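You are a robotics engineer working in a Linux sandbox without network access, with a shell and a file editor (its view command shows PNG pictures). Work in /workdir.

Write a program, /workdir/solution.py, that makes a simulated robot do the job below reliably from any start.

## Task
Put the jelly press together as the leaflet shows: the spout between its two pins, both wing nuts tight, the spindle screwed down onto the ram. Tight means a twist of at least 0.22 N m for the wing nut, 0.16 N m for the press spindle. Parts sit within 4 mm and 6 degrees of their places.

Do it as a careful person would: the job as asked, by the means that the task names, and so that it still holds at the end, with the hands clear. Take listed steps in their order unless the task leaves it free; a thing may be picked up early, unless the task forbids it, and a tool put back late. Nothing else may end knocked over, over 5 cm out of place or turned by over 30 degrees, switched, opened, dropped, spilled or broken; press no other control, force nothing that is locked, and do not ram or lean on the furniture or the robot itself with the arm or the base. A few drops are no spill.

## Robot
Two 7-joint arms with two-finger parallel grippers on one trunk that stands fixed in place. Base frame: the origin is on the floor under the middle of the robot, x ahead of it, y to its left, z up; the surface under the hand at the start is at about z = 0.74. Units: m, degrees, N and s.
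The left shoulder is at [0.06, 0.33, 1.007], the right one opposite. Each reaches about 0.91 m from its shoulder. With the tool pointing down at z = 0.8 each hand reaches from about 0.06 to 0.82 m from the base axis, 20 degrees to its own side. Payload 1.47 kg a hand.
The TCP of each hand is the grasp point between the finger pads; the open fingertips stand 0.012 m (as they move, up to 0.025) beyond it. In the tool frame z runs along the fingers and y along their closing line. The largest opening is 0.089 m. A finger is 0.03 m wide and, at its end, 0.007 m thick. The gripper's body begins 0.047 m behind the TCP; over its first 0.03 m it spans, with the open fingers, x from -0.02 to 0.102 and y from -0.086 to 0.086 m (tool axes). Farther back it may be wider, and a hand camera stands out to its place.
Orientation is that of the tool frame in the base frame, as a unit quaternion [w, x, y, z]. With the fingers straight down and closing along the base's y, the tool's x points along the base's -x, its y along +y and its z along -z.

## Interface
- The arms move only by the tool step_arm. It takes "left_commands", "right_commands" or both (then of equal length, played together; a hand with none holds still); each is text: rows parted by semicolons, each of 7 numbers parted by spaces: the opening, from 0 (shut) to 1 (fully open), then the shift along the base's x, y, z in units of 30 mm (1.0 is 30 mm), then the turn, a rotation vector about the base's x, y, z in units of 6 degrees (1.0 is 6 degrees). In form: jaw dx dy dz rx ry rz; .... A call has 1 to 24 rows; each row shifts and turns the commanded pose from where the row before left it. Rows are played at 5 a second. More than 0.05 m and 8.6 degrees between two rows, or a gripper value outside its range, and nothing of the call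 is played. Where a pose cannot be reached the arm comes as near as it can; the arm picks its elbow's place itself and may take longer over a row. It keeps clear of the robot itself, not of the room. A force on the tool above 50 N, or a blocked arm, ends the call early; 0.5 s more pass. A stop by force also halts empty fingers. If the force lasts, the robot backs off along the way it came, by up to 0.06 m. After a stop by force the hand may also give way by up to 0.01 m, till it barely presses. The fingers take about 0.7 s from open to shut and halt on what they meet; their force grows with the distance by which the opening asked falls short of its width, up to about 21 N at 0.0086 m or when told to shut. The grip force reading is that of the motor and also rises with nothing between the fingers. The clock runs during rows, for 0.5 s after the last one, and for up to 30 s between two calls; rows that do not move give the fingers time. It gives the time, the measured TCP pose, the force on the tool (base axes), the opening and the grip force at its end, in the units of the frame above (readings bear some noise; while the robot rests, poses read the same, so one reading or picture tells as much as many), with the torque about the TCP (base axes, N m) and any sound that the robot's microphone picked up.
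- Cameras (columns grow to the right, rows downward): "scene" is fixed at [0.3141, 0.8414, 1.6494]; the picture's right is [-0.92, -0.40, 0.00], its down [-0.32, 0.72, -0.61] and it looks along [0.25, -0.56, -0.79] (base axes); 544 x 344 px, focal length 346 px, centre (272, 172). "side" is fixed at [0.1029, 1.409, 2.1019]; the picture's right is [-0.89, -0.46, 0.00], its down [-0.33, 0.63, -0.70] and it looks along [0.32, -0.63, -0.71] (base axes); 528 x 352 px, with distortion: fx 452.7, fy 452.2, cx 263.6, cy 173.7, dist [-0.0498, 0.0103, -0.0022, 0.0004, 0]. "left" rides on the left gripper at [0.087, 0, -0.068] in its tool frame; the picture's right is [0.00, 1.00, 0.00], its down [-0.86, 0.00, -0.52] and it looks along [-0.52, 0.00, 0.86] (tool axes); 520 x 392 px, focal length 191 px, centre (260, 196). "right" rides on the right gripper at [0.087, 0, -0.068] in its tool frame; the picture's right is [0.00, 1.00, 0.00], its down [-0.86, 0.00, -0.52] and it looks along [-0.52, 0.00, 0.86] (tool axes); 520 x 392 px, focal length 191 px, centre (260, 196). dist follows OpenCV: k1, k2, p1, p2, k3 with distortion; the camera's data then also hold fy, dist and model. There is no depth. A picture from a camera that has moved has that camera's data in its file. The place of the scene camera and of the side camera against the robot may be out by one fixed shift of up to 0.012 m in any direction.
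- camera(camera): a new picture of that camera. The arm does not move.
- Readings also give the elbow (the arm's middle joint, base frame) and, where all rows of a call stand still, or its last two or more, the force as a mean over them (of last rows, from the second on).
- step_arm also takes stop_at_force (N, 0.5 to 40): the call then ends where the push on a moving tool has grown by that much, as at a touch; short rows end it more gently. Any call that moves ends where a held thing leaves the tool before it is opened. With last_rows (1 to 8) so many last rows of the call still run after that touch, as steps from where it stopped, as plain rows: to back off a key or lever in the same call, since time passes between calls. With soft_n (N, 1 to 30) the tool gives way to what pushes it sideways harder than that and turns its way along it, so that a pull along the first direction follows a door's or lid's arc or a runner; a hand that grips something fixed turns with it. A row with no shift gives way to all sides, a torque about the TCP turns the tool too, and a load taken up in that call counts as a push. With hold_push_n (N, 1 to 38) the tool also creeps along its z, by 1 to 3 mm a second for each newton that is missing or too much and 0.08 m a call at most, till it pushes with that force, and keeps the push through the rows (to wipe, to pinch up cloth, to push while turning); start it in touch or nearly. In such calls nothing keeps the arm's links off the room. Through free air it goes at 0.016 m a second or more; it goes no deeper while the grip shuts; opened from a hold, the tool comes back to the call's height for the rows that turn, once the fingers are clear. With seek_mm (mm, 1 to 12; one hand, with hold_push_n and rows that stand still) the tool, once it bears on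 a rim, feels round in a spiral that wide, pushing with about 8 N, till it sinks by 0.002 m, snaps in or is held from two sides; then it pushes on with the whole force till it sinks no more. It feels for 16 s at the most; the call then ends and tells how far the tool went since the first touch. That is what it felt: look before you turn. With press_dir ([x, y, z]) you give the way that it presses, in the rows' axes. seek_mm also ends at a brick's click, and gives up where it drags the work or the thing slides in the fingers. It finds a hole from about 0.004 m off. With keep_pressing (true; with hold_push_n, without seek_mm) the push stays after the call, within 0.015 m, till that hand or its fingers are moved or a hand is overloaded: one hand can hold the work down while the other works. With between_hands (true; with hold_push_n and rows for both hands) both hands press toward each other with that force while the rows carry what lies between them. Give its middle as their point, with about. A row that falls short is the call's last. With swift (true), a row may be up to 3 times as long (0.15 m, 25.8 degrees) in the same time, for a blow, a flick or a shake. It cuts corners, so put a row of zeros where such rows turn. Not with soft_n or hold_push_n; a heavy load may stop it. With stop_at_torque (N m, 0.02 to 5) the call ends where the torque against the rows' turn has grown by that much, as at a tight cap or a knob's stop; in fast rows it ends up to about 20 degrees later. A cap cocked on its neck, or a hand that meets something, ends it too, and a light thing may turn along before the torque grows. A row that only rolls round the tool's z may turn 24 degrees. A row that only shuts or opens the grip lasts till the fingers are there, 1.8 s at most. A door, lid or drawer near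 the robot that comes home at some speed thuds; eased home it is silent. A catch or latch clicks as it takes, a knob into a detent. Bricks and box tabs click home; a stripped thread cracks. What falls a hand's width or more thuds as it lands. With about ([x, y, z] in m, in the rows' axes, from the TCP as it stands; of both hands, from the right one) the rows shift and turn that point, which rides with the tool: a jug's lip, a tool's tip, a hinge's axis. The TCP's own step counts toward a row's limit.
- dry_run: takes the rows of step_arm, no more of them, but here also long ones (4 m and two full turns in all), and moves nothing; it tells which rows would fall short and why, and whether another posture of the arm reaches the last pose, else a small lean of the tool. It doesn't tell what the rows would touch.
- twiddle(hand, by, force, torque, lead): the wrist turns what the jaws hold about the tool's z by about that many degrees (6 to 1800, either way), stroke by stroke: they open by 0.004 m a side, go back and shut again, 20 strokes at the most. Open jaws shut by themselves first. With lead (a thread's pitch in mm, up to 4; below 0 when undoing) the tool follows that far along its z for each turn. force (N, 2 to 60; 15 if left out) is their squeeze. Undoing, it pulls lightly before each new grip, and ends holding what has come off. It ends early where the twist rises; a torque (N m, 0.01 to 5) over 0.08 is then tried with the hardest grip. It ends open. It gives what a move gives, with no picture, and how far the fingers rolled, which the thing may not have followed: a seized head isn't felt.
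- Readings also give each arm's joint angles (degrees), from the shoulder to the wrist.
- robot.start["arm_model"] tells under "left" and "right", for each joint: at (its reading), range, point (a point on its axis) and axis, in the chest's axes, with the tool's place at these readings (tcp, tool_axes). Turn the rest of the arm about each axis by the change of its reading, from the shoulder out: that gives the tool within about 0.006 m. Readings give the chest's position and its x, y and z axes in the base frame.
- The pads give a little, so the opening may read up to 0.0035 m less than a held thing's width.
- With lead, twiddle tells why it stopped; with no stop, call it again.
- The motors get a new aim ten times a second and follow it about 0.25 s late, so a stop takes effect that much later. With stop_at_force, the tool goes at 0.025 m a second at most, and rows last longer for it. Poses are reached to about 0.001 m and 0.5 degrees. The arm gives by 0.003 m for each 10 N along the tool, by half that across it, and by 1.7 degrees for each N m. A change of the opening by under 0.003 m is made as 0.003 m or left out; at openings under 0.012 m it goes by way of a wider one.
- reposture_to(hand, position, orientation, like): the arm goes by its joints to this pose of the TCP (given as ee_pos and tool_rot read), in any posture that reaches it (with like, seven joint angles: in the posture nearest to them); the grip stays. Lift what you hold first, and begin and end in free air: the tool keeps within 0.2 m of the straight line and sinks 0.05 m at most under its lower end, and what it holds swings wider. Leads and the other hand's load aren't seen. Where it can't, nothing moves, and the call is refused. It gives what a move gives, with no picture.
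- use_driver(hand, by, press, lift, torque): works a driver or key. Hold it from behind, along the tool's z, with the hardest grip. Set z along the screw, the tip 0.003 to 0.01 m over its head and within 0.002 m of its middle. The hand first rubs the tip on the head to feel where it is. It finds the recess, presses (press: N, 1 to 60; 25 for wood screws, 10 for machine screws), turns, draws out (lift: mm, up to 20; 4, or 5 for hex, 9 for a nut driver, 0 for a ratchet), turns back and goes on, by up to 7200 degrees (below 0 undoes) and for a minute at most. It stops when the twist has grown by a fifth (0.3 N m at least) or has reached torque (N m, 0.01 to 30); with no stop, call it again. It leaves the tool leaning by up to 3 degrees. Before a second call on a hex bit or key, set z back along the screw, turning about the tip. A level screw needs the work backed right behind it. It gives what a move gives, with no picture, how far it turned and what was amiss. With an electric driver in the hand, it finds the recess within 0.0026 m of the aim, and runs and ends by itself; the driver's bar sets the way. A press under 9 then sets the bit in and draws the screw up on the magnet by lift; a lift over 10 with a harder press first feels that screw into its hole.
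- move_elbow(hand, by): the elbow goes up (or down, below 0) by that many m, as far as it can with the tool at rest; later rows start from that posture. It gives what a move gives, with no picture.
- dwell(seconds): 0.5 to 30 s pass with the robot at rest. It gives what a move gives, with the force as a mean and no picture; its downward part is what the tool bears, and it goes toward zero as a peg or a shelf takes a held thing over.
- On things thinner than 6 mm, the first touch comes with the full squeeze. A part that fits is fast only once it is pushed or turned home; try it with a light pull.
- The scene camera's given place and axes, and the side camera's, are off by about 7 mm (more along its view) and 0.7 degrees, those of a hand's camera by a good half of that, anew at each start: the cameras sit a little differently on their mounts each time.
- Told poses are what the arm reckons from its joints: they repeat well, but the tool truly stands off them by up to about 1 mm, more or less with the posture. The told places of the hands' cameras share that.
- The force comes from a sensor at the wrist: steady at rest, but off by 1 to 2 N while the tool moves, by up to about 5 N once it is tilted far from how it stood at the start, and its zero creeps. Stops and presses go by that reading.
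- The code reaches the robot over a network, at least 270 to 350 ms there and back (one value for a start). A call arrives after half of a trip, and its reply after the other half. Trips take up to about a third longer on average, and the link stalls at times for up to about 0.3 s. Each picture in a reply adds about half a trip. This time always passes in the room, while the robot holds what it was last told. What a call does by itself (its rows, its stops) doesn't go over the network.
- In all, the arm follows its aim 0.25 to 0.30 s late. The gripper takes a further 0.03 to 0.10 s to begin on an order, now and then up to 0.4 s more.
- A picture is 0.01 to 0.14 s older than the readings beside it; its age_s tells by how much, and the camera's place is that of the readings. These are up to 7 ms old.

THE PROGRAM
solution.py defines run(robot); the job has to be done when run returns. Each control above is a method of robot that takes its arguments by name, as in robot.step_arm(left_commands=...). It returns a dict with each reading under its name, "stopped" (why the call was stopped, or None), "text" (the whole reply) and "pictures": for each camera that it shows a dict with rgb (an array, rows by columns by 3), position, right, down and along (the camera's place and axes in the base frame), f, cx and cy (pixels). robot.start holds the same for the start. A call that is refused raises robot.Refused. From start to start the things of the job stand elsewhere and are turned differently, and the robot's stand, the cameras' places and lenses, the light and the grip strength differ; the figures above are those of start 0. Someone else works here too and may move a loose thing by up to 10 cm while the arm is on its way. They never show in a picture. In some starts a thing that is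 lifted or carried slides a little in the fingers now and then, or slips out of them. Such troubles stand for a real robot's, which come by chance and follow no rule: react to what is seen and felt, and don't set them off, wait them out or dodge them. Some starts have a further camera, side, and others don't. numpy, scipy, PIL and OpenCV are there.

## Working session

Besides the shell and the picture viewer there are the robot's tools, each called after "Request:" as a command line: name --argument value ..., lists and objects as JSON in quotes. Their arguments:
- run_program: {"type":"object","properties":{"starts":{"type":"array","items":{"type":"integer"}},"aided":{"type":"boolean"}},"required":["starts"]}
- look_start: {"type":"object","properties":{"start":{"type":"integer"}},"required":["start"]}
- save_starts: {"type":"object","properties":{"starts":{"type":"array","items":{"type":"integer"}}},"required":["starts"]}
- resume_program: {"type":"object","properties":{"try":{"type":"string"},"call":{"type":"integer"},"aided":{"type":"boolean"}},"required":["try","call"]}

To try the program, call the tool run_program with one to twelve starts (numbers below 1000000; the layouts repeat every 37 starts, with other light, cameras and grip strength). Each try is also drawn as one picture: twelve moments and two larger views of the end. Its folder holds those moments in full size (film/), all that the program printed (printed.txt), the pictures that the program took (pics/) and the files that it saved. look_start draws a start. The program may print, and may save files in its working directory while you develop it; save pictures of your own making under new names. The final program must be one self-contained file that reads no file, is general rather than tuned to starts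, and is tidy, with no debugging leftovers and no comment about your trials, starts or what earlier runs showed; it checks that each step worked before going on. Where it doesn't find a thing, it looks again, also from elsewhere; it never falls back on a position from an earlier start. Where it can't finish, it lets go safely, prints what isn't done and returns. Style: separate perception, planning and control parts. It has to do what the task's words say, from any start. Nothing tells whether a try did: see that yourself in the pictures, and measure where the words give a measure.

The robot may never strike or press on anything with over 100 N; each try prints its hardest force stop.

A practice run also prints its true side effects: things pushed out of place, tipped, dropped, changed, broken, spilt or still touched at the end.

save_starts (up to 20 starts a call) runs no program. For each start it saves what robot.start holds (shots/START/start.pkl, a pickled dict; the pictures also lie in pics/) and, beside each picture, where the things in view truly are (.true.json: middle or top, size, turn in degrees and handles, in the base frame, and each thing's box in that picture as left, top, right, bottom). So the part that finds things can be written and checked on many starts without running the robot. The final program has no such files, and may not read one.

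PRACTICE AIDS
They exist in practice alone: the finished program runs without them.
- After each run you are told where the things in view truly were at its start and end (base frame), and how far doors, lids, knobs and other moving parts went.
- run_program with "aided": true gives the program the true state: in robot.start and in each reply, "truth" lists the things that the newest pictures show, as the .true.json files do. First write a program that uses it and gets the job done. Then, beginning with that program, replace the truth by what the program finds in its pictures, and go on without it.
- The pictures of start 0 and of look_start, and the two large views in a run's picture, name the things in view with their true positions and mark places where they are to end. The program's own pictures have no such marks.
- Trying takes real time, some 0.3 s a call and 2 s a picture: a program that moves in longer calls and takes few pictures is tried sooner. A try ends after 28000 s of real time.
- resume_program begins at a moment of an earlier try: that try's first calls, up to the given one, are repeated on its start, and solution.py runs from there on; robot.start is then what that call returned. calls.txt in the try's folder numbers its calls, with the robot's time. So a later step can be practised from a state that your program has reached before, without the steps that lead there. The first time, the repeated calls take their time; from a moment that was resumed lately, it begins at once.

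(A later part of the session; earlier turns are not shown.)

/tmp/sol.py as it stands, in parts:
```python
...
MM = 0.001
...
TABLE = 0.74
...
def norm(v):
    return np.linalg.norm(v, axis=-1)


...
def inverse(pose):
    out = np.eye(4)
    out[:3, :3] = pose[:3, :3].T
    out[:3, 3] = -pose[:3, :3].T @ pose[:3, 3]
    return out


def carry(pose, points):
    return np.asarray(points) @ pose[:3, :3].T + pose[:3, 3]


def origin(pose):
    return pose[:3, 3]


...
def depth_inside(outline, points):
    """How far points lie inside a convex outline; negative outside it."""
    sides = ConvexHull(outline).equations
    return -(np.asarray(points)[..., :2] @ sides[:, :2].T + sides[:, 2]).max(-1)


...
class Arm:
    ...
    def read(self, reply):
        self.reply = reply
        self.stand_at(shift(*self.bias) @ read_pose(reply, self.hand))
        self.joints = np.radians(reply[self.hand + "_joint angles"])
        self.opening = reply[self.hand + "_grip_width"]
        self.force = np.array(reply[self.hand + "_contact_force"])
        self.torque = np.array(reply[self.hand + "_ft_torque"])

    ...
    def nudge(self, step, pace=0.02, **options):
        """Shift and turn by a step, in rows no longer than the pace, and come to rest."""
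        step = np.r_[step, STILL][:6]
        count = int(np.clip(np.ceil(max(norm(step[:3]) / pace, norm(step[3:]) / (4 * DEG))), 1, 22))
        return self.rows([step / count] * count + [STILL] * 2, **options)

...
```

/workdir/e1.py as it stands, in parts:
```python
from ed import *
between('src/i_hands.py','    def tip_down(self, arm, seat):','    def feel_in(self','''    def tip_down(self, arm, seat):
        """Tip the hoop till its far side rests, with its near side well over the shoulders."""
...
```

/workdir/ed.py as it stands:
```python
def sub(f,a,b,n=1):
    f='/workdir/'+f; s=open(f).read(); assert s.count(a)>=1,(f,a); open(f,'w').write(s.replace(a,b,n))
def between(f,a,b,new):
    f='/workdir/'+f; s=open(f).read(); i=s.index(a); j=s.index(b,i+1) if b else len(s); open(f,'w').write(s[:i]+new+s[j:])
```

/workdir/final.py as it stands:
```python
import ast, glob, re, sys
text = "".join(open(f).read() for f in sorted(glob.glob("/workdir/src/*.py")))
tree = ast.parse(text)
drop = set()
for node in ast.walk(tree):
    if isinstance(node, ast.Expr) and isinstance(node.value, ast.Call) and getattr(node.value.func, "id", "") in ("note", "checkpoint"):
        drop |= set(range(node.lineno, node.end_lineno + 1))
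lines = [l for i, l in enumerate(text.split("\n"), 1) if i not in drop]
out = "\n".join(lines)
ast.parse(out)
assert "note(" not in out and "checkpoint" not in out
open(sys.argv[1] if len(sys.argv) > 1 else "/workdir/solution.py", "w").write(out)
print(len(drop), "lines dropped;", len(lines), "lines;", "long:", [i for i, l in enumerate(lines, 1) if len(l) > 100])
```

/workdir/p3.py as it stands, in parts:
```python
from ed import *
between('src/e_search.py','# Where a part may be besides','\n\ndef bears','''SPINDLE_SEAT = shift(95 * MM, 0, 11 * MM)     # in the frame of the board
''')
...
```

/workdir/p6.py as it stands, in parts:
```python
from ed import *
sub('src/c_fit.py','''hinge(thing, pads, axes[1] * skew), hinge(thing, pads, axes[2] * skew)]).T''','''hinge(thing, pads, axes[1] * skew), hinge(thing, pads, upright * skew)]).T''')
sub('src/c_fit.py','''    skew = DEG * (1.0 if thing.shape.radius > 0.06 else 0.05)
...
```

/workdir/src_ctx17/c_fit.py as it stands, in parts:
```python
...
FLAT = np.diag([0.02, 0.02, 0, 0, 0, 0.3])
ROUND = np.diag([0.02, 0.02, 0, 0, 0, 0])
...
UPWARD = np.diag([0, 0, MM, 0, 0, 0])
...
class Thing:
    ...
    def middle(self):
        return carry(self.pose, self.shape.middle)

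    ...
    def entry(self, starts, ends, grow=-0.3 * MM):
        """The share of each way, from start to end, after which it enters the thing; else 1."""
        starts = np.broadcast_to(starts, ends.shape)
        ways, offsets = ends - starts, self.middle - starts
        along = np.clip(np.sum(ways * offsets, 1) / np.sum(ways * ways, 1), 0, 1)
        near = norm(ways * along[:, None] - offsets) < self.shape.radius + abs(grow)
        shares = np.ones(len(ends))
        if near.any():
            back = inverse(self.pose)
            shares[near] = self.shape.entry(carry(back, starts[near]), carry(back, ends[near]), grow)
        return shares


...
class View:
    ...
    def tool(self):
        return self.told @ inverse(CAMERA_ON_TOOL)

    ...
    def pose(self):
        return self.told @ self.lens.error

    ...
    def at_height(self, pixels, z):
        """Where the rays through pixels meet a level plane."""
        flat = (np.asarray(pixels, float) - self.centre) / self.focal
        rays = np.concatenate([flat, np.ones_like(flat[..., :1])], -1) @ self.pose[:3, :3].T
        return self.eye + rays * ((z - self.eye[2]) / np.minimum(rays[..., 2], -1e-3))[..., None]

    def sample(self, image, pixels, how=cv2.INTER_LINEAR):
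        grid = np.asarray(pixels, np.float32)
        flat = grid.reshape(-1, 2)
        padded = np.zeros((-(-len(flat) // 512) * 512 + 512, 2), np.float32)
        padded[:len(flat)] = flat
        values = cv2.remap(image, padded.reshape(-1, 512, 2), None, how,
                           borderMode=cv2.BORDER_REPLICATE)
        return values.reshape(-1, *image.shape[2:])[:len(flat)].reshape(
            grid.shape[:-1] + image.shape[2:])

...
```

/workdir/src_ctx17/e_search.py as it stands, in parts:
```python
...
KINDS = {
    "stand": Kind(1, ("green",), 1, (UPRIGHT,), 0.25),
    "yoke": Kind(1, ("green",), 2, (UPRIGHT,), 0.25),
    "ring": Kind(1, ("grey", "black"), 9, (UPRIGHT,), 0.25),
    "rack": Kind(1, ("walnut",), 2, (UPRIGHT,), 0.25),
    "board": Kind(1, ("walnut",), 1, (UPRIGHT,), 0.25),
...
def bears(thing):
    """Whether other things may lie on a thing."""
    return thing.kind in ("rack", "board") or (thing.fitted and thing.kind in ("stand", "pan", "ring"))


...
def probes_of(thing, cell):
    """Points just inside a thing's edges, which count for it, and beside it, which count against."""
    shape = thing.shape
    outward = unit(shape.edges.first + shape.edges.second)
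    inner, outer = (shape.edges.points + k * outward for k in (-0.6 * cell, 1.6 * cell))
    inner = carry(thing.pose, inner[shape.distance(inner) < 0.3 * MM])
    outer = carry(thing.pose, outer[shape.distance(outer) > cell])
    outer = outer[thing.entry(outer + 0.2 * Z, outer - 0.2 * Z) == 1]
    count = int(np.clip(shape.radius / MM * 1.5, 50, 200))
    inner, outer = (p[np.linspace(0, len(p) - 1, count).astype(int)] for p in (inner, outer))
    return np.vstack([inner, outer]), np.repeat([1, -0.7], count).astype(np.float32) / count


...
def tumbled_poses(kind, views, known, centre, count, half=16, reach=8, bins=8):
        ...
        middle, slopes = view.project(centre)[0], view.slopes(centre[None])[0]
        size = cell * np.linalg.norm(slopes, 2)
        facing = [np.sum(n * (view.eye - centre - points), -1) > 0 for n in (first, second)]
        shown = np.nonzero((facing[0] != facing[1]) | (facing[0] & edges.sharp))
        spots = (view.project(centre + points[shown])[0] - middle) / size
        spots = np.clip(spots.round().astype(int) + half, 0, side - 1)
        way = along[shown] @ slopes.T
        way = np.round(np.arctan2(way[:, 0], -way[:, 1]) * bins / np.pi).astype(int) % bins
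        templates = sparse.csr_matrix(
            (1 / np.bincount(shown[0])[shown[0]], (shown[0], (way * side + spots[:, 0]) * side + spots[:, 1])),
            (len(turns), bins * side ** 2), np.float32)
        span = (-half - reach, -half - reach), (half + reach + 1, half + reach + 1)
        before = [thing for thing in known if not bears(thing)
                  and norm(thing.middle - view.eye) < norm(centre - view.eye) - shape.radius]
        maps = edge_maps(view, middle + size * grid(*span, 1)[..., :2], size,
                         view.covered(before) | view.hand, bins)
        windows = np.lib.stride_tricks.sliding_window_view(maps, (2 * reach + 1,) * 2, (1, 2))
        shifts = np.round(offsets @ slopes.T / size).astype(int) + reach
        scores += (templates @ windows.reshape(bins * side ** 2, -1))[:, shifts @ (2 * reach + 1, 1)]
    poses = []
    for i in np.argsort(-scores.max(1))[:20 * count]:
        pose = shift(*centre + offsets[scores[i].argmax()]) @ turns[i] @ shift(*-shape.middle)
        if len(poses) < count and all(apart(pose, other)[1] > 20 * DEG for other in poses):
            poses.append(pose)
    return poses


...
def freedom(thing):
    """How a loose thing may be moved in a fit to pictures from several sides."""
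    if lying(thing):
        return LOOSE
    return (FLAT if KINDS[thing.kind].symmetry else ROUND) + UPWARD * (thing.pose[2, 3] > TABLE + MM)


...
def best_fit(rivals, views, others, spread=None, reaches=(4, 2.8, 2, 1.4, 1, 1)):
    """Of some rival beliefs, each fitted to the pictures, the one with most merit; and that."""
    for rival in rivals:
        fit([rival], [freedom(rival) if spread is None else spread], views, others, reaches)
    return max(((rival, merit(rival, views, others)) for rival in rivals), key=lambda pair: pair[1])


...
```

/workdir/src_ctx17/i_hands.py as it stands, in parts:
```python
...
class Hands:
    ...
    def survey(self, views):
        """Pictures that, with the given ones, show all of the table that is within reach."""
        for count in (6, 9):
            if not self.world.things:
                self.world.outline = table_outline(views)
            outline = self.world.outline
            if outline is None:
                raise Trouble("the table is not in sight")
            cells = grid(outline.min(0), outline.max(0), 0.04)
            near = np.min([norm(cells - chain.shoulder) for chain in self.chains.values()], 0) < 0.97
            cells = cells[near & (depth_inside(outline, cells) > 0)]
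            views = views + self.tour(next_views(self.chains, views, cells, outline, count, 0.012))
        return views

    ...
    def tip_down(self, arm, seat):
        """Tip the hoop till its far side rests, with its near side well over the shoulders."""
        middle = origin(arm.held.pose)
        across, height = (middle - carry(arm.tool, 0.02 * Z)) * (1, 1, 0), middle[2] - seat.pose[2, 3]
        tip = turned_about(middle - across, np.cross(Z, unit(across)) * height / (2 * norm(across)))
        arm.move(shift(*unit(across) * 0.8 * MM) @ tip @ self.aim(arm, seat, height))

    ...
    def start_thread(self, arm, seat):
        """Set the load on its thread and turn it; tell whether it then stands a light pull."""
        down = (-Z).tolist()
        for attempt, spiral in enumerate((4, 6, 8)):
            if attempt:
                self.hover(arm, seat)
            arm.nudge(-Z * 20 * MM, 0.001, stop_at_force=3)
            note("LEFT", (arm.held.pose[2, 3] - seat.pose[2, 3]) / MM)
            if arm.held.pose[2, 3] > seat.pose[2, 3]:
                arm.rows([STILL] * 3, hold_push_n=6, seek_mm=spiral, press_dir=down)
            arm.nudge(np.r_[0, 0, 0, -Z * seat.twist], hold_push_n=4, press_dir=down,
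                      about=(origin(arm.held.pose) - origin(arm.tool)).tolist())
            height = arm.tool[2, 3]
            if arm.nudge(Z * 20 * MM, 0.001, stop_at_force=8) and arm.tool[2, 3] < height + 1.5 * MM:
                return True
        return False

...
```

```bash
cd /workdir; python - <<'E'
from ed import sub
sub("src/c_fit.py", """            back = inverse(self.pose)
            shares[near] = self.shape.entry(carry(back, starts[near]), carry(back, ends[near]), grow)
""", """            starts, ends = (carry(inverse(self.pose), points[near]) for points in (starts, ends))
            shares[near] = self.shape.entry(starts, ends, grow)
""")
sub("src/e_search.py", """    return thing.kind in ("rack", "board") or (thing.fitted and thing.kind in ("stand", "pan", "ring"))
""", """    return (thing.kind in ("rack", "board")
            or (thing.fitted and thing.kind in ("stand", "pan", "ring")))
""")
sub("src/e_search.py", '"""Points just inside a thing\'s edges, which count for it, and beside it, which count against."""',
 '"""Points just inside a thing\'s edges, which count for it, and beside it, which don\'t."""')
sub("src/e_search.py", """        templates = sparse.csr_matrix(
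            (1 / np.bincount(shown[0])[shown[0]], (shown[0], (way * side + spots[:, 0]) * side + spots[:, 1])),
            (len(turns), bins * side ** 2), np.float32)
""", """        rows, columns = shown[0], (way * side + spots[:, 0]) * side + spots[:, 1]
        templates = sparse.csr_matrix((1 / np.bincount(rows)[rows], (rows, columns)),
                                      (len(turns), bins * side ** 2), np.float32)
""")
sub("src/e_search.py", """        scores += (templates @ windows.reshape(bins * side ** 2, -1))[:, shifts @ (2 * reach + 1, 1)]
""", """        matches = templates @ windows.reshape(bins * side ** 2, -1)
        scores += matches[:, shifts @ (2 * reach + 1, 1)]
""")
sub("src/e_search.py", """    return (FLAT if KINDS[thing.kind].symmetry else ROUND) + UPWARD * (thing.pose[2, 3] > TABLE + MM)
""", """    level = FLAT if KINDS[thing.kind].symmetry else ROUND
    return level + UPWARD * (thing.pose[2, 3] > TABLE + MM)
""")
sub("src/i_hands.py", """            near = np.min([norm(cells - chain.shoulder) for chain in self.chains.values()], 0) < 0.97
            cells = cells[near & (depth_inside(outline, cells) > 0)]
""", """            reach = np.min([norm(cells - chain.shoulder) for chain in self.chains.values()], 0)
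            cells = cells[(reach < 0.97) & (depth_inside(outline, cells) > 0)]
""")
sub("src/i_hands.py", """        middle = origin(arm.held.pose)
        across, height = (middle - carry(arm.tool, 0.02 * Z)) * (1, 1, 0), middle[2] - seat.pose[2, 3]
""", """        middle, height = origin(arm.held.pose), arm.held.pose[2, 3] - seat.pose[2, 3]
        across = (middle - carry(arm.tool, 0.02 * Z)) * (1, 1, 0)
""")
sub("src/i_hands.py", """            height = arm.tool[2, 3]
            if arm.nudge(Z * 20 * MM, 0.001, stop_at_force=8) and arm.tool[2, 3] < height + 1.5 * MM:
""", """            highest = arm.tool[2, 3] + 1.5 * MM
            if arm.nudge(Z * 20 * MM, 0.001, stop_at_force=8) and arm.tool[2, 3] < highest:
""")
E
grep -n "def probes" -A22 src/e_search.py | head -40; python final.py /tmp/sol.py
cat > lint.py <<'E'
import ast, sys, re
src = open(sys.argv[1]).read(); tree = ast.parse(src)
names = [n.id for n in ast.walk(tree) if isinstance(n, ast.Name) and isinstance(n.ctx, ast.Load)]
attrs = [n.attr for n in ast.walk(tree) if isinstance(n, ast.Attribute) and isinstance(n.ctx, ast.Load)]
used = set(names) | set(attrs)
defined = set(dir(__builtins__))
for n in ast.walk(tree):
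    if isinstance(n, (ast.FunctionDef, ast.ClassDef)):
        defined.add(n.name)
        if n.name not in used and not n.name.startswith("__"): print("unused def", n.name, n.lineno)
    if isinstance(n, (ast.Import, ast.ImportFrom)):
        for a in n.names:
            defined.add(a.asname or a.name)
            if (a.asname or a.name) not in used: print("unused import", a.name)
    if isinstance(n, ast.Name) and isinstance(n.ctx, ast.Store): defined.add(n.id)
    if isinstance(n, ast.arg): defined.add(n.arg)
    if isinstance(n, ast.ExceptHandler) and n.name: defined.add(n.name)
    if isinstance(n, ast.Attribute) and isinstance(n.ctx, ast.Store) and n.attr not in used: print("unused attr", n.attr, n.lineno)
    if isinstance(n, ast.FunctionDef):
        loads = {m.id for m in ast.walk(n) if isinstance(m, ast.Name) and isinstance(m.ctx, ast.Load)}
        for m in ast.walk(n):
            if isinstance(m, ast.Name) and isinstance(m.ctx, ast.Store) and m.id not in loads and m.id != "_": print("unused local", n.name, m.id, m.lineno)
        for a in n.args.args:
            if a.arg not in loads and a.arg != "self": print("unused arg", n.name, a.arg, n.lineno)
for n in tree.body:
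    if isinstance(n, ast.Assign):
        for m in ast.walk(n):
            if isinstance(m, ast.Name) and isinstance(m.ctx, ast.Store) and m.id not in used: print("unused global", m.id, m.lineno)
print("undefined", set(names) - defined)
E
python lint.py /tmp/sol.py; grep -n "#" /tmp/sol.py | grep -v "=====" | cut -c1-130
```

```text
71:def probes_of(thing, cell):
72-    """Points just inside a thing's edges, which count for it, and beside it, which don't."""
73-    shape = thing.shape
74-    outward = unit(shape.edges.first + shape.edges.second)
75-    inner, outer = (shape.edges.points + k * outward for k in (-0.6 * cell, 1.6 * cell))
76-    inner = carry(thing.pose, inner[shape.distance(inner) < 0.3 * MM])
77-    outer = carry(thing.pose, outer[shape.distance(outer) > cell])
78-    outer = outer[thing.entry(outer + 0.2 * Z, outer - 0.2 * Z) == 1]
79-    count = int(np.clip(shape.radius / MM * 1.5, 50, 200))
80-    inner, outer = (p[np.linspace(0, len(p) - 1, count).astype(int)] for p in (inner, outer))
81-    return np.vstack([inner, outer]), np.repeat([1, -0.7], count).astype(np.float32) / count
82-
83-
84-def likely_poses(kind, views, known, region):
85-    """Poses within a convex region at which the kind's paints fill its model, best first."""
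86-    shape, (count, paints, symmetry, rests, _) = SHAPES[kind], KINDS[kind]
87-    cell = 4 * MM if shape.radius > 0.03 else 2.5 * MM
88-    cells = grid(region.min(0) - shape.radius - 0.04, region.max(0) + shape.radius + 0.04, cell)
89-    masked = [thing for thing in known if not bears(thing) or KINDS[thing.kind].paints[0] in paints]
90-    top = 0.02 + max(carry(resting(shape, vector), shape.corners)[:, 2].max() for vector in rests)
91-    images = (np.maximum(view.paint(paints), 0.3 * (kind != "nut") * (1 - view.paint(["table"])))
92-              for view in views)
93-    volume = evidence(views, images, [view.covered(masked) | view.hand for view in views],
23 lines dropped; 2743 lines; long: []
unused local face_spout same 1163
unused def run 2740
unused def at_height 530
unused attr force 2105
undefined set()
21:# Geometry
235:# Part models. Each has its origin in the middle of its foot, and z up as it is assembled.
237:POST = 112 * MM           # from the stand's middle to each post, along its x
238:PLATE = 32 * MM           # height of the stand's plate
239:POST_TOP = 160 * MM       # height of the shoulders that bear the yoke
241:SOCKET = 56 * MM          # from the ring's middle to each socket's middle
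243:PINS = [(side * x, y) for x, y in ((24.2, -95.4), (62.5, 74)) for side in (1, -1)]    # in mm
346:# The gripper, in the tool frame.
406:# Perception: pictures, and fitting part models to their edges
414:# How a pose may be off: each column is one likely shift and turn, in the base's axes.
420:# How a camera may be off, in its own axes, once its picture of the fingers is right.
424:# How each paint looks against the table: the mean and spread of its brightness; then for redness
425:# and for yellowness the value at the table's brightness, its slope with brightness, its spread.
783:# Perception: the table, and what stands on it besides the parts
857:# Perception: searching for parts
860:# How many there are of a kind; its paints; how many turns about its z leave it the same (0 if it
861:# is round); the turns in which it rests on a flat top; the least merit at which it is believed.
878:SPINDLE_SEAT = shift(95 * MM, 0, 11 * MM)     # in the frame of the board
1235:# Perception: what is believed about the room
1240:HOMES = {"washer": (0.026, 0, 0.016), "nut": (-0.09, 0, 0.01)}      # in the frame of the board
1441:# Planning: reach, clearance and routes
1444:LONGEST_ARM = 0.642       # from shoulder to wrist, with the elbow still a little bent
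1445:FLANGE = 0.247            # from the TCP back to the level of the wrist joint
1446:WRIST_OFFSET = 0.076      # from the tool's axis to the wrist joint
1449:BERTH = 0.02              # clearance kept while crossing the table
1451:Load = namedtuple("Load", "shape pose")               # a held part; its pose is in the tool's frame
1634:# Planning: grips, seats and transfers
1637:# Where a part can be pinched: a point between the pads, the closing line, the part's width there,
1638:# how far below the point the fingers reach, and whether the pads meet only a small spot.
1640:# The tool's pose in the part's frame once it holds it, and as the fingers begin to close.
1721:# How a part goes in: on what it sits, and where; its height over its seat when it may first
1722:# touch, and when it is let go; how far it is turned so that its thread takes.
1739:# How a threaded part is driven home: its pitch and its travel; the height on it at which the
1740:# fingertips work and their opening as they drive and as they go back; the angle of a stroke, and
1741:# how much of it is play; the twist, in N m, that it is given.
1993:# Planning: where to look from
2058:# Control: one arm's motions and touches
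2181:# Control: looking, taking and putting
2185:# Offsets to try when a part doesn't go in, in units of its clearance.
2530:# The job
2534:PATIENCE = 14             # moves and setbacks allowed for getting one part in
2545:        except Exception as trouble:          # whatever it is, the hands must still let go
```

```bash
cd /workdir; grep -n "def face_spout" -A22 src/e_search.py; grep -n "at_height\|\.force\b" *.py src/*.py | grep -v "^sol\|^t[0-9]\|^[dpqe][0-9]" | cut -c1-120
```

```text
305:def face_spout(pan, views, others):
306-    """Turn the pan the way round that its spout shows."""
307-    turns = [pan.moved(pan.pose @ turn(Z * angle * DEG)) for angle in range(20, 345, 5)]
308-    other, value = best_fit(sorted(turns, key=lambda rival: merit(rival, views, others))[-3:],
309-                            views, others, reaches=(2.8, 2, 1.4, 1, 1))
310-    same, usual = best_fit([pan.moved(pan.pose)], views, others, reaches=(2.8, 2, 1.4, 1, 1))
311-    note("SPOUT", usual, value, apart(other.pose, pan.pose)[1] / DEG)
312-    if value > usual + 0.02:
313-        pan.pose = other.pose
314-
315-
316-def polish(thing, views, others):
317-    """Refit a thing from nearby poses for as long as that helps; tell its merit."""
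318-    symmetry, extent = KINDS[thing.kind].symmetry, norm(thing.shape.corners[:, :2]).max()
319-    slide, swing = min(0.012, extent / 4), min(0.012 / extent, 15 * DEG)
320-    moves = [shift(*way * slide) for way in (X, -X, Y, -Y)]
321-    if thing.shape.high[0] > 2 * thing.shape.high[1]:
322-        moves += [shift(2.2 * slide), shift(-2.2 * slide)]
323-    moves += [turn(Z * angle) for angle in (swing, -swing, np.pi)[:(0, 3, 2)[min(symmetry, 2)]]]
324-    views, others = best_views(views, thing.middle, 6), [o for o in others if o is not thing]
325-    best, tried = -1, [np.eye(4)]
326-    for _ in range(1 if lying(thing) else 4):
327-        rival, value = best_fit([thing.moved(thing.pose @ move) for move in tried], views, others,
exp_r3.py:16:        arm.move(at(56, 112)); arm.move(at(56, 64), 0.005, stop_at_force=4); arm.set_jaw(0); print("w", arm
exp_r3.py:17:        if lift: print(arm.nudge(Z * lift * MM, 0.002, stop_at_force=10), arm.force)
src/c_fit.py:128:    def at_height(self, pixels, z):
src/h_arm.py:51:        self.force = np.array(reply[self.hand + "_contact_force"])
```

```bash
cd /workdir; python - <<'E'
from ed import sub, between
between("src/c_fit.py", "    def at_height(self, pixels, z):", "    def sample(self, image", "")
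sub("src/h_arm.py", """        self.force = np.array(reply[self.hand + "_contact_force"])
""", "")
sub("src/e_search.py", "    same, usual = best_fit([pan", "    _, usual = best_fit([pan")
E
python final.py /tmp/sol.py; python lint.py /tmp/sol.py; ./build.sh; tail -1 solution.py
```

```text
23 lines dropped; 2736 lines; long: []
unused def run 2733
undefined set()
RESUME=None
```

Request:
run_program --starts '[520,522,524,526,528,533,550,551,553,554]'

```text
start 520: the program ran to its end; ended at 2534 s after 1017 calls; force stops 0; side effects: none; picture: runs/070_start520/film.png
truly, at the start (base frame, m): jelly press stand middle [0.669, 0.264, 0.835], turned -92.0 degrees; juice pan middle [0.539, 0.624, 0.75], turned -143.0 degrees; socket ring middle [0.777, 0.495, 0.749], turned -90.0 degrees; oak stave middle [0.46, 0.355, 0.787], turned -95.0 degrees; oak stave middle [0.621, 0.086, 0.787], turned 21.0 degrees; oak stave middle [0.473, -0.241, 0.787], turned -82.0 degrees; oak stave middle [0.45, 0.213, 0.787], turned 71.0 degrees; oak stave middle [0.523, -0.269, 0.787], turned -177.0 degrees; oak stave middle [0.442, -0.053, 0.787], turned -62.0 degrees; oak stave middle [0.453, 0.108, 0.787], turned -151.0 degrees; oak stave middle [0.512, -0.221, 0.787], turned -108.0 degrees; oak stave middle [0.431, 0.013, 0.787], turned -10.0 degrees; basket hoop middle [0.753, -0.003, 0.748], turned -46.0 degrees; wooden ram middle [0.818, 0.688, 0.788], turned 144.0 degrees; press yoke middle [0.509, 0.234, 0.751], turned -89.0 degrees; thick washer middle [0.601, -0.15, 0.758], turned -90.0 degrees
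truly, at the end (base frame, m): jelly press stand middle [0.669, 0.264, 0.835], turned -92.0 degrees; juice pan middle [0.654, 0.265, 0.782], turned -92.0 degrees; socket ring middle [0.667, 0.264, 0.785], turned 68.0 degrees; oak stave middle [0.661, 0.319, 0.827], turned 8.0 degrees; oak stave middle [0.656, 0.209, 0.827], turned -12.0 degrees; oak stave middle [0.721, 0.242, 0.827], turned 68.0 degrees; oak stave middle [0.698, 0.311, 0.827], turned -32.0 degrees; oak stave middle [0.613, 0.266, 0.827], turned 88.0 degrees; oak stave middle [0.625, 0.23, 0.827], turned -52.0 degrees; oak stave middle [0.695, 0.214, 0.827], turned 28.0 degrees; oak stave middle [0.722, 0.281, 0.827], turned -72.0 degrees; oak stave middle [0.627, 0.301, 0.827], turned -133.0 degrees; basket hoop middle [0.67, 0.265, 0.865], turned -52.0 degrees; wooden ram middle [0.669, 0.263, 0.842], turned -46.0 degrees; press yoke middle [0.669, 0.264, 0.911], turned 88.0 degrees; thick washer middle [0.665, 0.152, 0.918], turned 175.0 degrees
Setback: the hoop slipped out of the fingers
Setback: the ram slipped out of the fingers
The press is put together.

start 522: the program ran to its end; ended at 1761 s after 628 calls; force stops 0; side effects: none; picture: runs/070_start522/film.png
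truly, at the start (base frame, m): jelly press stand middle [0.567, 0.142, 0.835], turned -91.0 degrees; juice pan middle [0.496, 0.621, 0.75], turned -85.0 degrees; socket ring middle [0.588, 0.416, 0.749], turned -162.0 degrees; oak stave middle [0.428, 0.03, 0.787], turned 121.0 degrees; oak stave middle [0.54, -0.058, 0.787], turned -124.0 degrees; oak stave middle [0.72, 0.011, 0.787], turned 151.0 degrees; oak stave middle [0.381, 0.034, 0.787], turned -91.0 degrees; oak stave middle [0.542, -0.177, 0.787], turned 172.0 degrees; oak stave middle [0.7, -0.256, 0.787], turned 161.0 degrees; oak stave middle [0.468, -0.346, 0.787], turned -127.0 degrees; oak stave middle [0.534, -0.37, 0.787], turned -93.0 degrees; oak stave middle [0.51, -0.015, 0.787], turned 175.0 degrees; basket hoop middle [0.653, -0.099, 0.748], turned -98.0 degrees; wooden ram middle [0.8, 0.534, 0.788], turned 60.0 degrees; press yoke middle [0.391, 0.224, 0.751], turned -104.0 degrees; thick washer middle [0.501, -0.25, 0.758], turned -90.0 degrees
truly, at the end (base frame, m): jelly press stand middle [0.567, 0.142, 0.835], turned -91.0 degrees; juice pan middle [0.553, 0.142, 0.782], turned -91.0 degrees; socket ring middle [0.568, 0.144, 0.785], turned -11.0 degrees; oak stave middle [0.558, 0.197, 0.827], turned -171.0 degrees; oak stave middle [0.596, 0.19, 0.827], turned -30.0 degrees; oak stave middle [0.62, 0.161, 0.827], turned -71.0 degrees; oak stave middle [0.595, 0.093, 0.827], turned 29.0 degrees; oak stave middle [0.451, -0.192, 0.746], turned 89.0 degrees; oak stave middle [0.525, 0.178, 0.827], turned -131.0 degrees; oak stave middle [0.524, 0.107, 0.827], turned 129.0 degrees; oak stave middle [0.62, 0.123, 0.827], turned -111.0 degrees; oak stave middle [0.557, 0.087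, 0.827], turned 170.0 degrees; basket hoop middle [0.653, -0.099, 0.748], turned -98.0 degrees; wooden ram middle [0.8, 0.534, 0.788], turned 60.0 degrees; press yoke middle [0.391, 0.224, 0.751], turned -104.0 degrees; thick washer middle [0.501, -0.25, 0.758], turned -90.0 degrees
Setback: the stave slipped out of the fingers
Setback: the stave was not gripped well
Setback: the stave was not gripped well
Setback: the stave was not gripped well
Setback: there is no way to move the stave
Setback: there is no way to move the stave
Setback: there is no way to move the stave
Setback: there is no way to move the stave
Setback: there is no way to move the stave
Setback: there is no way to move the stave
Setback: there is no way to move the stave
Setback: there is no way to move the stave
Setback: there is no way to move the stave
Setback: there is no way to move the stave
Setback: there is no way to move the stave
Stopped: the next part can't be got into its place
Not done: stave, hoop, ram, yoke, washer, nut, spindle

start 524: the program ran to its end; ended at 2417 s after 1008 calls; force stops 0; side effects: none; picture: runs/070_start524/film.png
truly, at the start (base frame, m): jelly press stand middle [0.615, 0.25, 0.835], turned -90.0 degrees; juice pan middle [0.46, 0.546, 0.75], turned -141.0 degrees; socket ring middle [0.712, 0.478, 0.749], turned -86.0 degrees; oak stave middle [0.604, -0.001, 0.787], turned -142.0 degrees; oak stave middle [0.38, -0.053, 0.787], turned 96.0 degrees; oak stave middle [0.756, 0.268, 0.787], turned 94.0 degrees; oak stave middle [0.581, 0.053, 0.787], turned 4.0 degrees; oak stave middle [0.444, -0.07, 0.787], turned -175.0 degrees; oak stave middle [0.474, 0.244, 0.787], turned 94.0 degrees; oak stave middle [0.382,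 0.062, 0.755], turned 104.0 degrees; oak stave middle [0.575, -0.23, 0.787], turned 0.0 degrees; oak stave middle [0.527, -0.29, 0.787], turned 122.0 degrees; basket hoop middle [0.723, 0.006, 0.748], turned -20.0 degrees; wooden ram middle [0.682, 0.696, 0.788], turned 57.0 degrees; press yoke middle [0.423, 0.247, 0.751], turned -93.0 degrees; thick washer middle [0.551, -0.14, 0.758], turned -90.0 degrees
truly, at the end (base frame, m): jelly press stand middle [0.615, 0.25, 0.835], turned -90.0 degrees; juice pan middle [0.601, 0.251, 0.782], turned -90.0 degrees; socket ring middle [0.617, 0.249, 0.785], turned -170.0 degrees; oak stave middle [0.645, 0.299, 0.827], turned -30.0 degrees; oak stave middle [0.574, 0.288, 0.827], turned 50.0 degrees; oak stave middle [0.574, 0.215, 0.827], turned 130.0 degrees; oak stave middle [0.607, 0.196, 0.827], turned -9.0 degrees; oak stave middle [0.645, 0.202, 0.827], turned -151.0 degrees; oak stave middle [0.608, 0.306, 0.827], turned -170.0 degrees; oak stave middle [0.561, 0.251, 0.827], turned -90.0 degrees; oak stave middle [0.669, 0.232, 0.827], turned -110.0 degrees; oak stave middle [0.669, 0.27, 0.827], turned -70.0 degrees; basket hoop middle [0.617, 0.249, 0.865], turned -170.0 degrees; wooden ram middle [0.616, 0.25, 0.842], turned 27.0 degrees; press yoke middle [0.615, 0.25, 0.911], turned 90.0 degrees; thick washer middle [0.615, 0.361, 0.918], turned -178.0 degrees
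Setback: the hoop is not where it was
The press is put together.

start 526: the program ran to its end; ended at 2635 s after 1063 calls; force stops 0; side effects: none; picture: runs/070_start526/film.png
truly, at the start (base frame, m): jelly press stand middle [0.618, 0.148, 0.835], turned -91.0 degrees; juice pan middle [0.517, 0.404, 0.75], turned -92.0 degrees; socket ring middle [0.73, 0.397, 0.749], turned -175.0 degrees; oak stave middle [0.409, 0.059, 0.787], turned -79.0 degrees; oak stave middle [0.658, -0.356, 0.787], turned -65.0 degrees; oak stave middle [0.768, 0.219, 0.787], turned 98.0 degrees; oak stave middle [0.378, -0.185, 0.787], turned -152.0 degrees; oak stave middle [0.39, 0.109, 0.787], turned -51.0 degrees; oak stave middle [0.812, -0.016, 0.787], turned -40.0 degrees; oak stave middle [0.616, -0.006, 0.755], turned 33.0 degrees; oak stave middle [0.545, -0.316, 0.787], turned 16.0 degrees; oak stave middle [0.816, -0.249, 0.787], turned 170.0 degrees; basket hoop middle [0.667, -0.095, 0.748], turned -90.0 degrees; wooden ram middle [0.765, 0.605, 0.788], turned 111.0 degrees; press yoke middle [0.462, 0.136, 0.751], turned -90.0 degrees; thick washer middle [0.551, -0.25, 0.758], turned -90.0 degrees
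truly, at the end (base frame, m): jelly press stand middle [0.618, 0.148, 0.835], turned -91.0 degrees; juice pan middle [0.605, 0.148, 0.782], turned -91.0 degrees; socket ring middle [0.621, 0.146, 0.785], turned -171.0 degrees; oak stave middle [0.61, 0.094, 0.827], turned 169.0 degrees; oak stave middle [0.577, 0.113, 0.827], turned 129.0 degrees; oak stave middle [0.648, 0.099, 0.827], turned -151.0 degrees; oak stave middle [0.612, 0.204, 0.827], turned 9.0 degrees; oak stave middle [0.649, 0.196, 0.827], turned -31.0 degrees; oak stave middle [0.578, 0.185, 0.827], turned -131.0 degrees; oak stave middle [0.565, 0.15, 0.827], turned -91.0 degrees; oak stave middle [0.674, 0.166, 0.827], turned -71.0 degrees; oak stave middle [0.673, 0.128, 0.827], turned -111.0 degrees; basket hoop middle [0.62, 0.146, 0.865], turned -171.0 degrees; wooden ram middle [0.621, 0.148, 0.842], turned -21.0 degrees; press yoke middle [0.619, 0.147, 0.911], turned 88.0 degrees; thick washer middle [0.621, 0.26, 0.918], turned -179.0 degrees
Setback: the ring is not where it was
Setback: the stave slipped out of the fingers
The press is put together.

start 528: the program ran to its end; ended at 2441 s after 1003 calls; force stops 0; side effects: none; picture: runs/070_start528/film.png
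truly, at the start (base frame, m): jelly press stand middle [0.637, 0.194, 0.835], turned -95.0 degrees; juice pan middle [0.486, 0.506, 0.75], turned 63.0 degrees; socket ring middle [0.73, 0.45, 0.749], turned -96.0 degrees; oak stave middle [0.385, -0.218, 0.787], turned -91.0 degrees; oak stave middle [0.389, 0.161, 0.787], turned 92.0 degrees; oak stave middle [0.531, 0.048, 0.755], turned 12.0 degrees; oak stave middle [0.476, 0.245, 0.787], turned -96.0 degrees; oak stave middle [0.488, 0.081, 0.787], turned 176.0 degrees; oak stave middle [0.381, 0.107, 0.787], turned -54.0 degrees; oak stave middle [0.38, -0.042, 0.787], turned -86.0 degrees; oak stave middle [0.767, -0.26, 0.787], turned 26.0 degrees; oak stave middle [0.535, -0.096, 0.795], turned -90.0 degrees; basket hoop middle [0.656, -0.064, 0.748], turned -95.0 degrees; wooden ram middle [0.704, 0.63, 0.788], turned -120.0 degrees; press yoke middle [0.435, 0.2, 0.751], turned -90.0 degrees; thick washer middle [0.551, -0.2, 0.758], turned -90.0 degrees
truly, at the end (base frame, m): jelly press stand middle [0.637, 0.194, 0.835], turned -95.0 degrees; juice pan middle [0.623, 0.195, 0.782], turned -95.0 degrees; socket ring middle [0.637, 0.192, 0.785], turned 145.0 degrees; oak stave middle [0.692, 0.209, 0.827], turned -75.0 degrees; oak stave middle [0.671, 0.24, 0.827], turned -35.0 degrees; oak stave middle [0.583, 0.198, 0.827], turned -95.0 degrees; oak stave middle [0.633, 0.249, 0.827], turned 5.0 degrees; oak stave middle [0.625, 0.14, 0.827], turned -14.0 degrees; oak stave middle [0.599, 0.233, 0.827], turned -135.0 degrees; oak stave middle [0.593, 0.161, 0.827], turned -55.0 degrees; oak stave middle [0.69, 0.17, 0.827], turned 65.0 degrees; oak stave middle [0.663, 0.144, 0.827], turned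 25.0 degrees; basket hoop middle [0.637, 0.195, 0.865], turned 65.0 degrees; wooden ram middle [0.64, 0.192, 0.842], turned 136.0 degrees; press yoke middle [0.636, 0.193, 0.911], turned 85.0 degrees; thick washer middle [0.645, 0.305, 0.918], turned -93.0 degrees
The press is put together.

start 533: the program ran to its end; ended at 2829 s after 1139 calls; force stops 0; side effects: none; picture: runs/070_start533/film.png
truly, at the start (base frame, m): jelly press stand middle [0.61, 0.156, 0.835], turned -99.0 degrees; juice pan middle [0.454, 0.472, 0.75], turned -82.0 degrees; socket ring middle [0.687, 0.4, 0.749], turned -91.0 degrees; oak stave middle [0.439, -0.382, 0.787], turned -179.0 degrees; oak stave middle [0.345, -0.162, 0.787], turned -78.0 degrees; oak stave middle [0.647, -0.373, 0.787], turned 148.0 degrees; oak stave middle [0.338, -0.007, 0.787], turned -93.0 degrees; oak stave middle [0.332, -0.1, 0.787], turned -119.0 degrees; oak stave middle [0.528, -0.049, 0.787], turned 62.0 degrees; oak stave middle [0.482, -0.363, 0.787], turned -62.0 degrees; oak stave middle [0.387, -0.337, 0.787], turned -120.0 degrees; oak stave middle [0.448, 0.126, 0.787], turned 101.0 degrees; basket hoop middle [0.65, -0.105, 0.748], turned 65.0 degrees; wooden ram middle [0.683, 0.595, 0.788], turned 47.0 degrees; press yoke middle [0.375, 0.158, 0.751], turned -92.0 degrees; thick washer middle [0.501, -0.25, 0.758], turned -90.0 degrees
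truly, at the end (base frame, m): jelly press stand middle [0.61, 0.155, 0.835], turned -99.0 degrees; juice pan middle [0.597, 0.157, 0.782], turned -99.0 degrees; socket ring middle [0.609, 0.156, 0.785], turned 61.0 degrees; oak stave middle [0.66, 0.128, 0.827], turned 60.0 degrees; oak stave middle [0.575, 0.198, 0.827], turned 41.0 degrees; oak stave middle [0.556, 0.165, 0.827], turned -100.0 degrees; oak stave middle [0.631, 0.103, 0.827], turned 21.0 degrees; oak stave middle [0.647, 0.199, 0.827], turned 140.0 degrees; oak stave middle [0.611, 0.211, 0.827], turned -180.0 degrees; oak stave middle [0.667, 0.166, 0.827], turned -79.0 degrees; oak stave middle [0.563, 0.127, 0.827], turned 120.0 degrees; oak stave middle [0.592, 0.102, 0.827], turned -20.0 degrees; basket hoop middle [0.611, 0.157, 0.865], turned 20.0 degrees; wooden ram middle [0.611, 0.155, 0.842], turned -143.0 degrees; press yoke middle [0.61, 0.155, 0.911], turned 81.0 degrees; thick washer middle [0.593, 0.044, 0.918], turned -94.0 degrees
Setback: the hoop does not look seated
Setback: the hoop was not gripped well
Setback: the hoop was not gripped well
Setback: the hoop was not gripped well
The press is put together.

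start 550: the program ran to its end; ended at 2737 s after 1138 calls; force stops 0; side effects: none; picture: runs/070_start550/film.png
truly, at the start (base frame, m): jelly press stand middle [0.648, 0.268, 0.835], turned -88.0 degrees; juice pan middle [0.525, 0.629, 0.75], turned -151.0 degrees; socket ring middle [0.804, 0.515, 0.749], turned -87.0 degrees; oak stave middle [0.502, 0.12, 0.787], turned -161.0 degrees; oak stave middle [0.446, -0.047, 0.787], turned -41.0 degrees; oak stave middle [0.684, 0.07, 0.787], turned 0.0 degrees; oak stave middle [0.615, -0.256, 0.787], turned -17.0 degrees; oak stave middle [0.648, -0.027, 0.787], turned -91.0 degrees; oak stave middle [0.608, -0.124, 0.76], turned 179.0 degrees; oak stave middle [0.443, 0.111, 0.787], turned -58.0 degrees; oak stave middle [0.426, 0.03, 0.787], turned -12.0 degrees; oak stave middle [0.431, -0.165, 0.787], turned -176.0 degrees; basket hoop middle [0.805, -0.002, 0.748], turned 177.0 degrees; wooden ram middle [0.814, 0.68, 0.788], turned -138.0 degrees; press yoke middle [0.465, 0.276, 0.751], turned -92.0 degrees; thick washer middle [0.643, -0.15, 0.758], turned -90.0 degrees
truly, at the end (base frame, m): jelly press stand middle [0.647, 0.268, 0.835], turned -88.0 degrees; juice pan middle [0.634, 0.267, 0.782], turned -88.0 degrees; socket ring middle [0.648, 0.268, 0.785], turned 72.0 degrees; oak stave middle [0.639, 0.322, 0.827], turned 12.0 degrees; oak stave middle [0.608, 0.229, 0.827], turned -48.0 degrees; oak stave middle [0.642, 0.212, 0.827], turned 172.0 degrees; oak stave middle [0.594, 0.265, 0.827], turned 92.0 degrees; oak stave middle [0.703, 0.249, 0.827], turned -108.0 degrees; oak stave middle [0.702, 0.287, 0.827], turned -68.0 degrees; oak stave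 middle [0.68, 0.219, 0.827], turned 32.0 degrees; oak stave middle [0.676, 0.316, 0.827], turned -28.0 degrees; oak stave middle [0.606, 0.302, 0.827], turned -128.0 degrees; basket hoop middle [0.65, 0.265, 0.865], turned 152.0 degrees; wooden ram middle [0.651, 0.267, 0.842], turned 44.0 degrees; press yoke middle [0.647, 0.267, 0.911], turned 92.0 degrees; thick washer middle [0.651, 0.156, 0.918], turned -89.0 degrees
Setback: the spindle does not go in
The press is put together.

start 551: the program ran to its end; ended at 2598 s after 1052 calls; force stops 0; side effects: none; picture: runs/070_start551/film.png
truly, at the start (base frame, m): jelly press stand middle [0.572, 0.138, 0.835], turned 91.0 degrees; juice pan middle [0.43, 0.435, 0.75], turned -89.0 degrees; socket ring middle [0.641, 0.422, 0.749], turned -87.0 degrees; oak stave middle [0.429, 0.155, 0.787], turned 58.0 degrees; oak stave middle [0.495, -0.116, 0.755], turned -61.0 degrees; oak stave middle [0.356, 0.04, 0.787], turned 101.0 degrees; oak stave middle [0.371, 0.22, 0.787], turned 104.0 degrees; oak stave middle [0.578, -0.331, 0.787], turned 84.0 degrees; oak stave middle [0.696, -0.246, 0.787], turned -13.0 degrees; oak stave middle [0.276, -0.173, 0.787], turned 3.0 degrees; oak stave middle [0.365, -0.329, 0.787], turned 25.0 degrees; oak stave middle [0.429, 0.062, 0.787], turned 155.0 degrees; basket hoop middle [0.576, -0.091, 0.748], turned -83.0 degrees; wooden ram middle [0.579, 0.652, 0.788], turned -149.0 degrees; press yoke middle [0.307, 0.137, 0.751], turned 89.0 degrees; thick washer middle [0.451, -0.25, 0.758], turned -90.0 degrees
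truly, at the end (base frame, m): jelly press stand middle [0.572, 0.138, 0.835], turned 91.0 degrees; juice pan middle [0.587, 0.14, 0.782], turned 90.0 degrees; socket ring middle [0.574, 0.138, 0.785], turned -110.0 degrees; oak stave middle [0.581, 0.194, 0.827], turned 170.0 degrees; oak stave middle [0.628, 0.139, 0.827], turned 90.0 degrees; oak stave middle [0.544, 0.09, 0.827], turned 150.0 degrees; oak stave middle [0.543, 0.187, 0.827], turned -150.0 degrees; oak stave middle [0.519, 0.158, 0.827], turned -110.0 degrees; oak stave middle [0.615, 0.175, 0.827], turned 130.0 degrees; oak stave middle [0.614, 0.103, 0.827], turned -130.0 degrees; oak stave middle [0.519, 0.119, 0.827], turned 110.0 degrees; oak stave middle [0.582, 0.084, 0.827], turned -169.0 degrees; basket hoop middle [0.57, 0.139, 0.865], turned 90.0 degrees; wooden ram middle [0.572, 0.139, 0.842], turned -149.0 degrees; press yoke middle [0.572, 0.139, 0.911], turned 91.0 degrees; thick washer middle [0.57, 0.251, 0.918], turned 4.0 degrees
Setback: the stave does not look seated
The press is put together.

start 553: the program ran to its end; ended at 2108 s after 862 calls; force stops 0; side effects: none; picture: runs/070_start553/film.png
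truly, at the start (base frame, m): jelly press stand middle [0.692, 0.278, 0.835], turned -92.0 degrees; juice pan middle [0.515, 0.635, 0.75], turned 103.0 degrees; socket ring middle [0.746, 0.508, 0.749], turned -2.0 degrees; oak stave middle [0.566, 0.096, 0.787], turned -37.0 degrees; oak stave middle [0.763, 0.065, 0.787], turned -177.0 degrees; oak stave middle [0.518, 0.2, 0.787], turned 146.0 degrees; oak stave middle [0.616, -0.222, 0.787], turned 153.0 degrees; oak stave middle [0.648, 0.101, 0.787], turned -153.0 degrees; oak stave middle [0.375, 0.041, 0.787], turned 49.0 degrees; oak stave middle [0.459, 0.24, 0.787], turned -89.0 degrees; oak stave middle [0.487, 0.153, 0.787], turned -156.0 degrees; oak stave middle [0.51, 0.095, 0.787], turned -163.0 degrees; basket hoop middle [0.651, -0.022, 0.748], turned -84.0 degrees; wooden ram middle [0.747, 0.681, 0.788], turned -41.0 degrees; press yoke middle [0.405, 0.234, 0.751], turned 92.0 degrees; thick washer middle [0.551, -0.15, 0.758], turned -90.0 degrees
truly, at the end (base frame, m): jelly press stand middle [0.692, 0.278, 0.835], turned -92.0 degrees; juice pan middle [0.677, 0.278, 0.782], turned -92.0 degrees; socket ring middle [0.695, 0.278, 0.785], turned -92.0 degrees; oak stave middle [0.719, 0.228, 0.827], turned 28.0 degrees; oak stave middle [0.745, 0.257, 0.827], turned -112.0 degrees; oak stave middle [0.685, 0.334, 0.827], turned -172.0 degrees; oak stave middle [0.637, 0.28, 0.827], turned 88.0 degrees; oak stave middle [0.681, 0.223, 0.827], turned 168.0 degrees; oak stave middle [0.746, 0.295, 0.827], turned 108.0 degrees; oak stave middle [0.723, 0.325, 0.827], turned -32.0 degrees; oak stave middle [0.649, 0.243, 0.827], turned -52.0 degrees; oak stave middle [0.651, 0.316,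 0.827], turned 48.0 degrees; basket hoop middle [0.692, 0.28, 0.865], turned 28.0 degrees; wooden ram middle [0.692, 0.279, 0.842], turned -103.0 degrees; press yoke middle [0.693, 0.277, 0.911], turned -93.0 degrees; wing nut middle [0.565, -0.073, 0.751], turned 109.0 degrees
Setback: the nut slipped out of the fingers
Setback: there is no way to move the nut
Setback: there is no way to move the nut
Setback: there is no way to move the nut
Setback: there is no way to move the nut
Setback: there is no way to move the nut
Setback: there is no way to move the nut
Setback: there is no way to move the nut
Setback: there is no way to move the nut
Setback: there is no way to move the nut
Setback: there is no way to move the nut
Setback: there is no way to move the nut
Setback: there is no way to move the nut
Setback: there is no way to move the nut
Stopped: the next part can't be got into its place
Not done: nut, spindle

start 554: the program ran to its end; ended at 2850 s after 1156 calls; force stops 0; side effects: none; picture: runs/070_start554/film.png
truly, at the start (base frame, m): jelly press stand middle [0.598, 0.091, 0.835], turned -98.0 degrees; juice pan middle [0.53, 0.469, 0.75], turned -4.0 degrees; socket ring middle [0.726, 0.358, 0.749], turned -80.0 degrees; oak stave middle [0.395, -0.232, 0.787], turned 16.0 degrees; oak stave middle [0.605, -0.194, 0.746], turned 41.0 degrees; oak stave middle [0.397, -0.092, 0.787], turned 82.0 degrees; oak stave middle [0.607, -0.393, 0.787], turned -144.0 degrees; oak stave middle [0.761, -0.392, 0.787], turned 32.0 degrees; oak stave middle [0.418, -0.018, 0.787], turned 120.0 degrees; oak stave middle [0.462, -0.404, 0.787], turned -47.0 degrees; oak stave middle [0.39, -0.181, 0.787], turned 56.0 degrees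; oak stave middle [0.535, -0.196, 0.795], turned -90.0 degrees; basket hoop middle [0.69, -0.157, 0.748], turned -90.0 degrees; wooden ram middle [0.777, 0.541, 0.788], turned 161.0 degrees; press yoke middle [0.439, 0.17, 0.751], turned -90.0 degrees; thick washer middle [0.551, -0.3, 0.758], turned -90.0 degrees
truly, at the end (base frame, m): jelly press stand middle [0.598, 0.091, 0.835], turned -98.0 degrees; juice pan middle [0.584, 0.093, 0.782], turned -98.0 degrees; socket ring middle [0.599, 0.09, 0.785], turned -179.0 degrees; oak stave middle [0.62, 0.04, 0.827], turned -158.0 degrees; oak stave middle [0.655, 0.103, 0.827], turned -79.0 degrees; oak stave middle [0.582, 0.039, 0.828], turned -19.0 degrees; oak stave middle [0.562, 0.134, 0.827], turned -139.0 degrees; oak stave middle [0.648, 0.065, 0.827], turned -118.0 degrees; oak stave middle [0.598, 0.148, 0.827], turned -179.0 degrees; oak stave middle [0.552, 0.062, 0.827], turned 122.0 degrees; oak stave middle [0.634, 0.136, 0.827], turned 141.0 degrees; oak stave middle [0.544, 0.1, 0.827], turned 82.0 degrees; basket hoop middle [0.601, 0.091, 0.865], turned -138.0 degrees; wooden ram middle [0.6, 0.092, 0.842], turned 89.0 degrees; press yoke middle [0.598, 0.091, 0.911], turned 83.0 degrees; thick washer middle [0.583, -0.021, 0.918], turned -162.0 degrees
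Setback: the stave slipped out of the fingers
Setback: the stave was not gripped well
Setback: the hoop slipped out of the fingers
Setback: the nut slipped out of the fingers
The press is put together.
```

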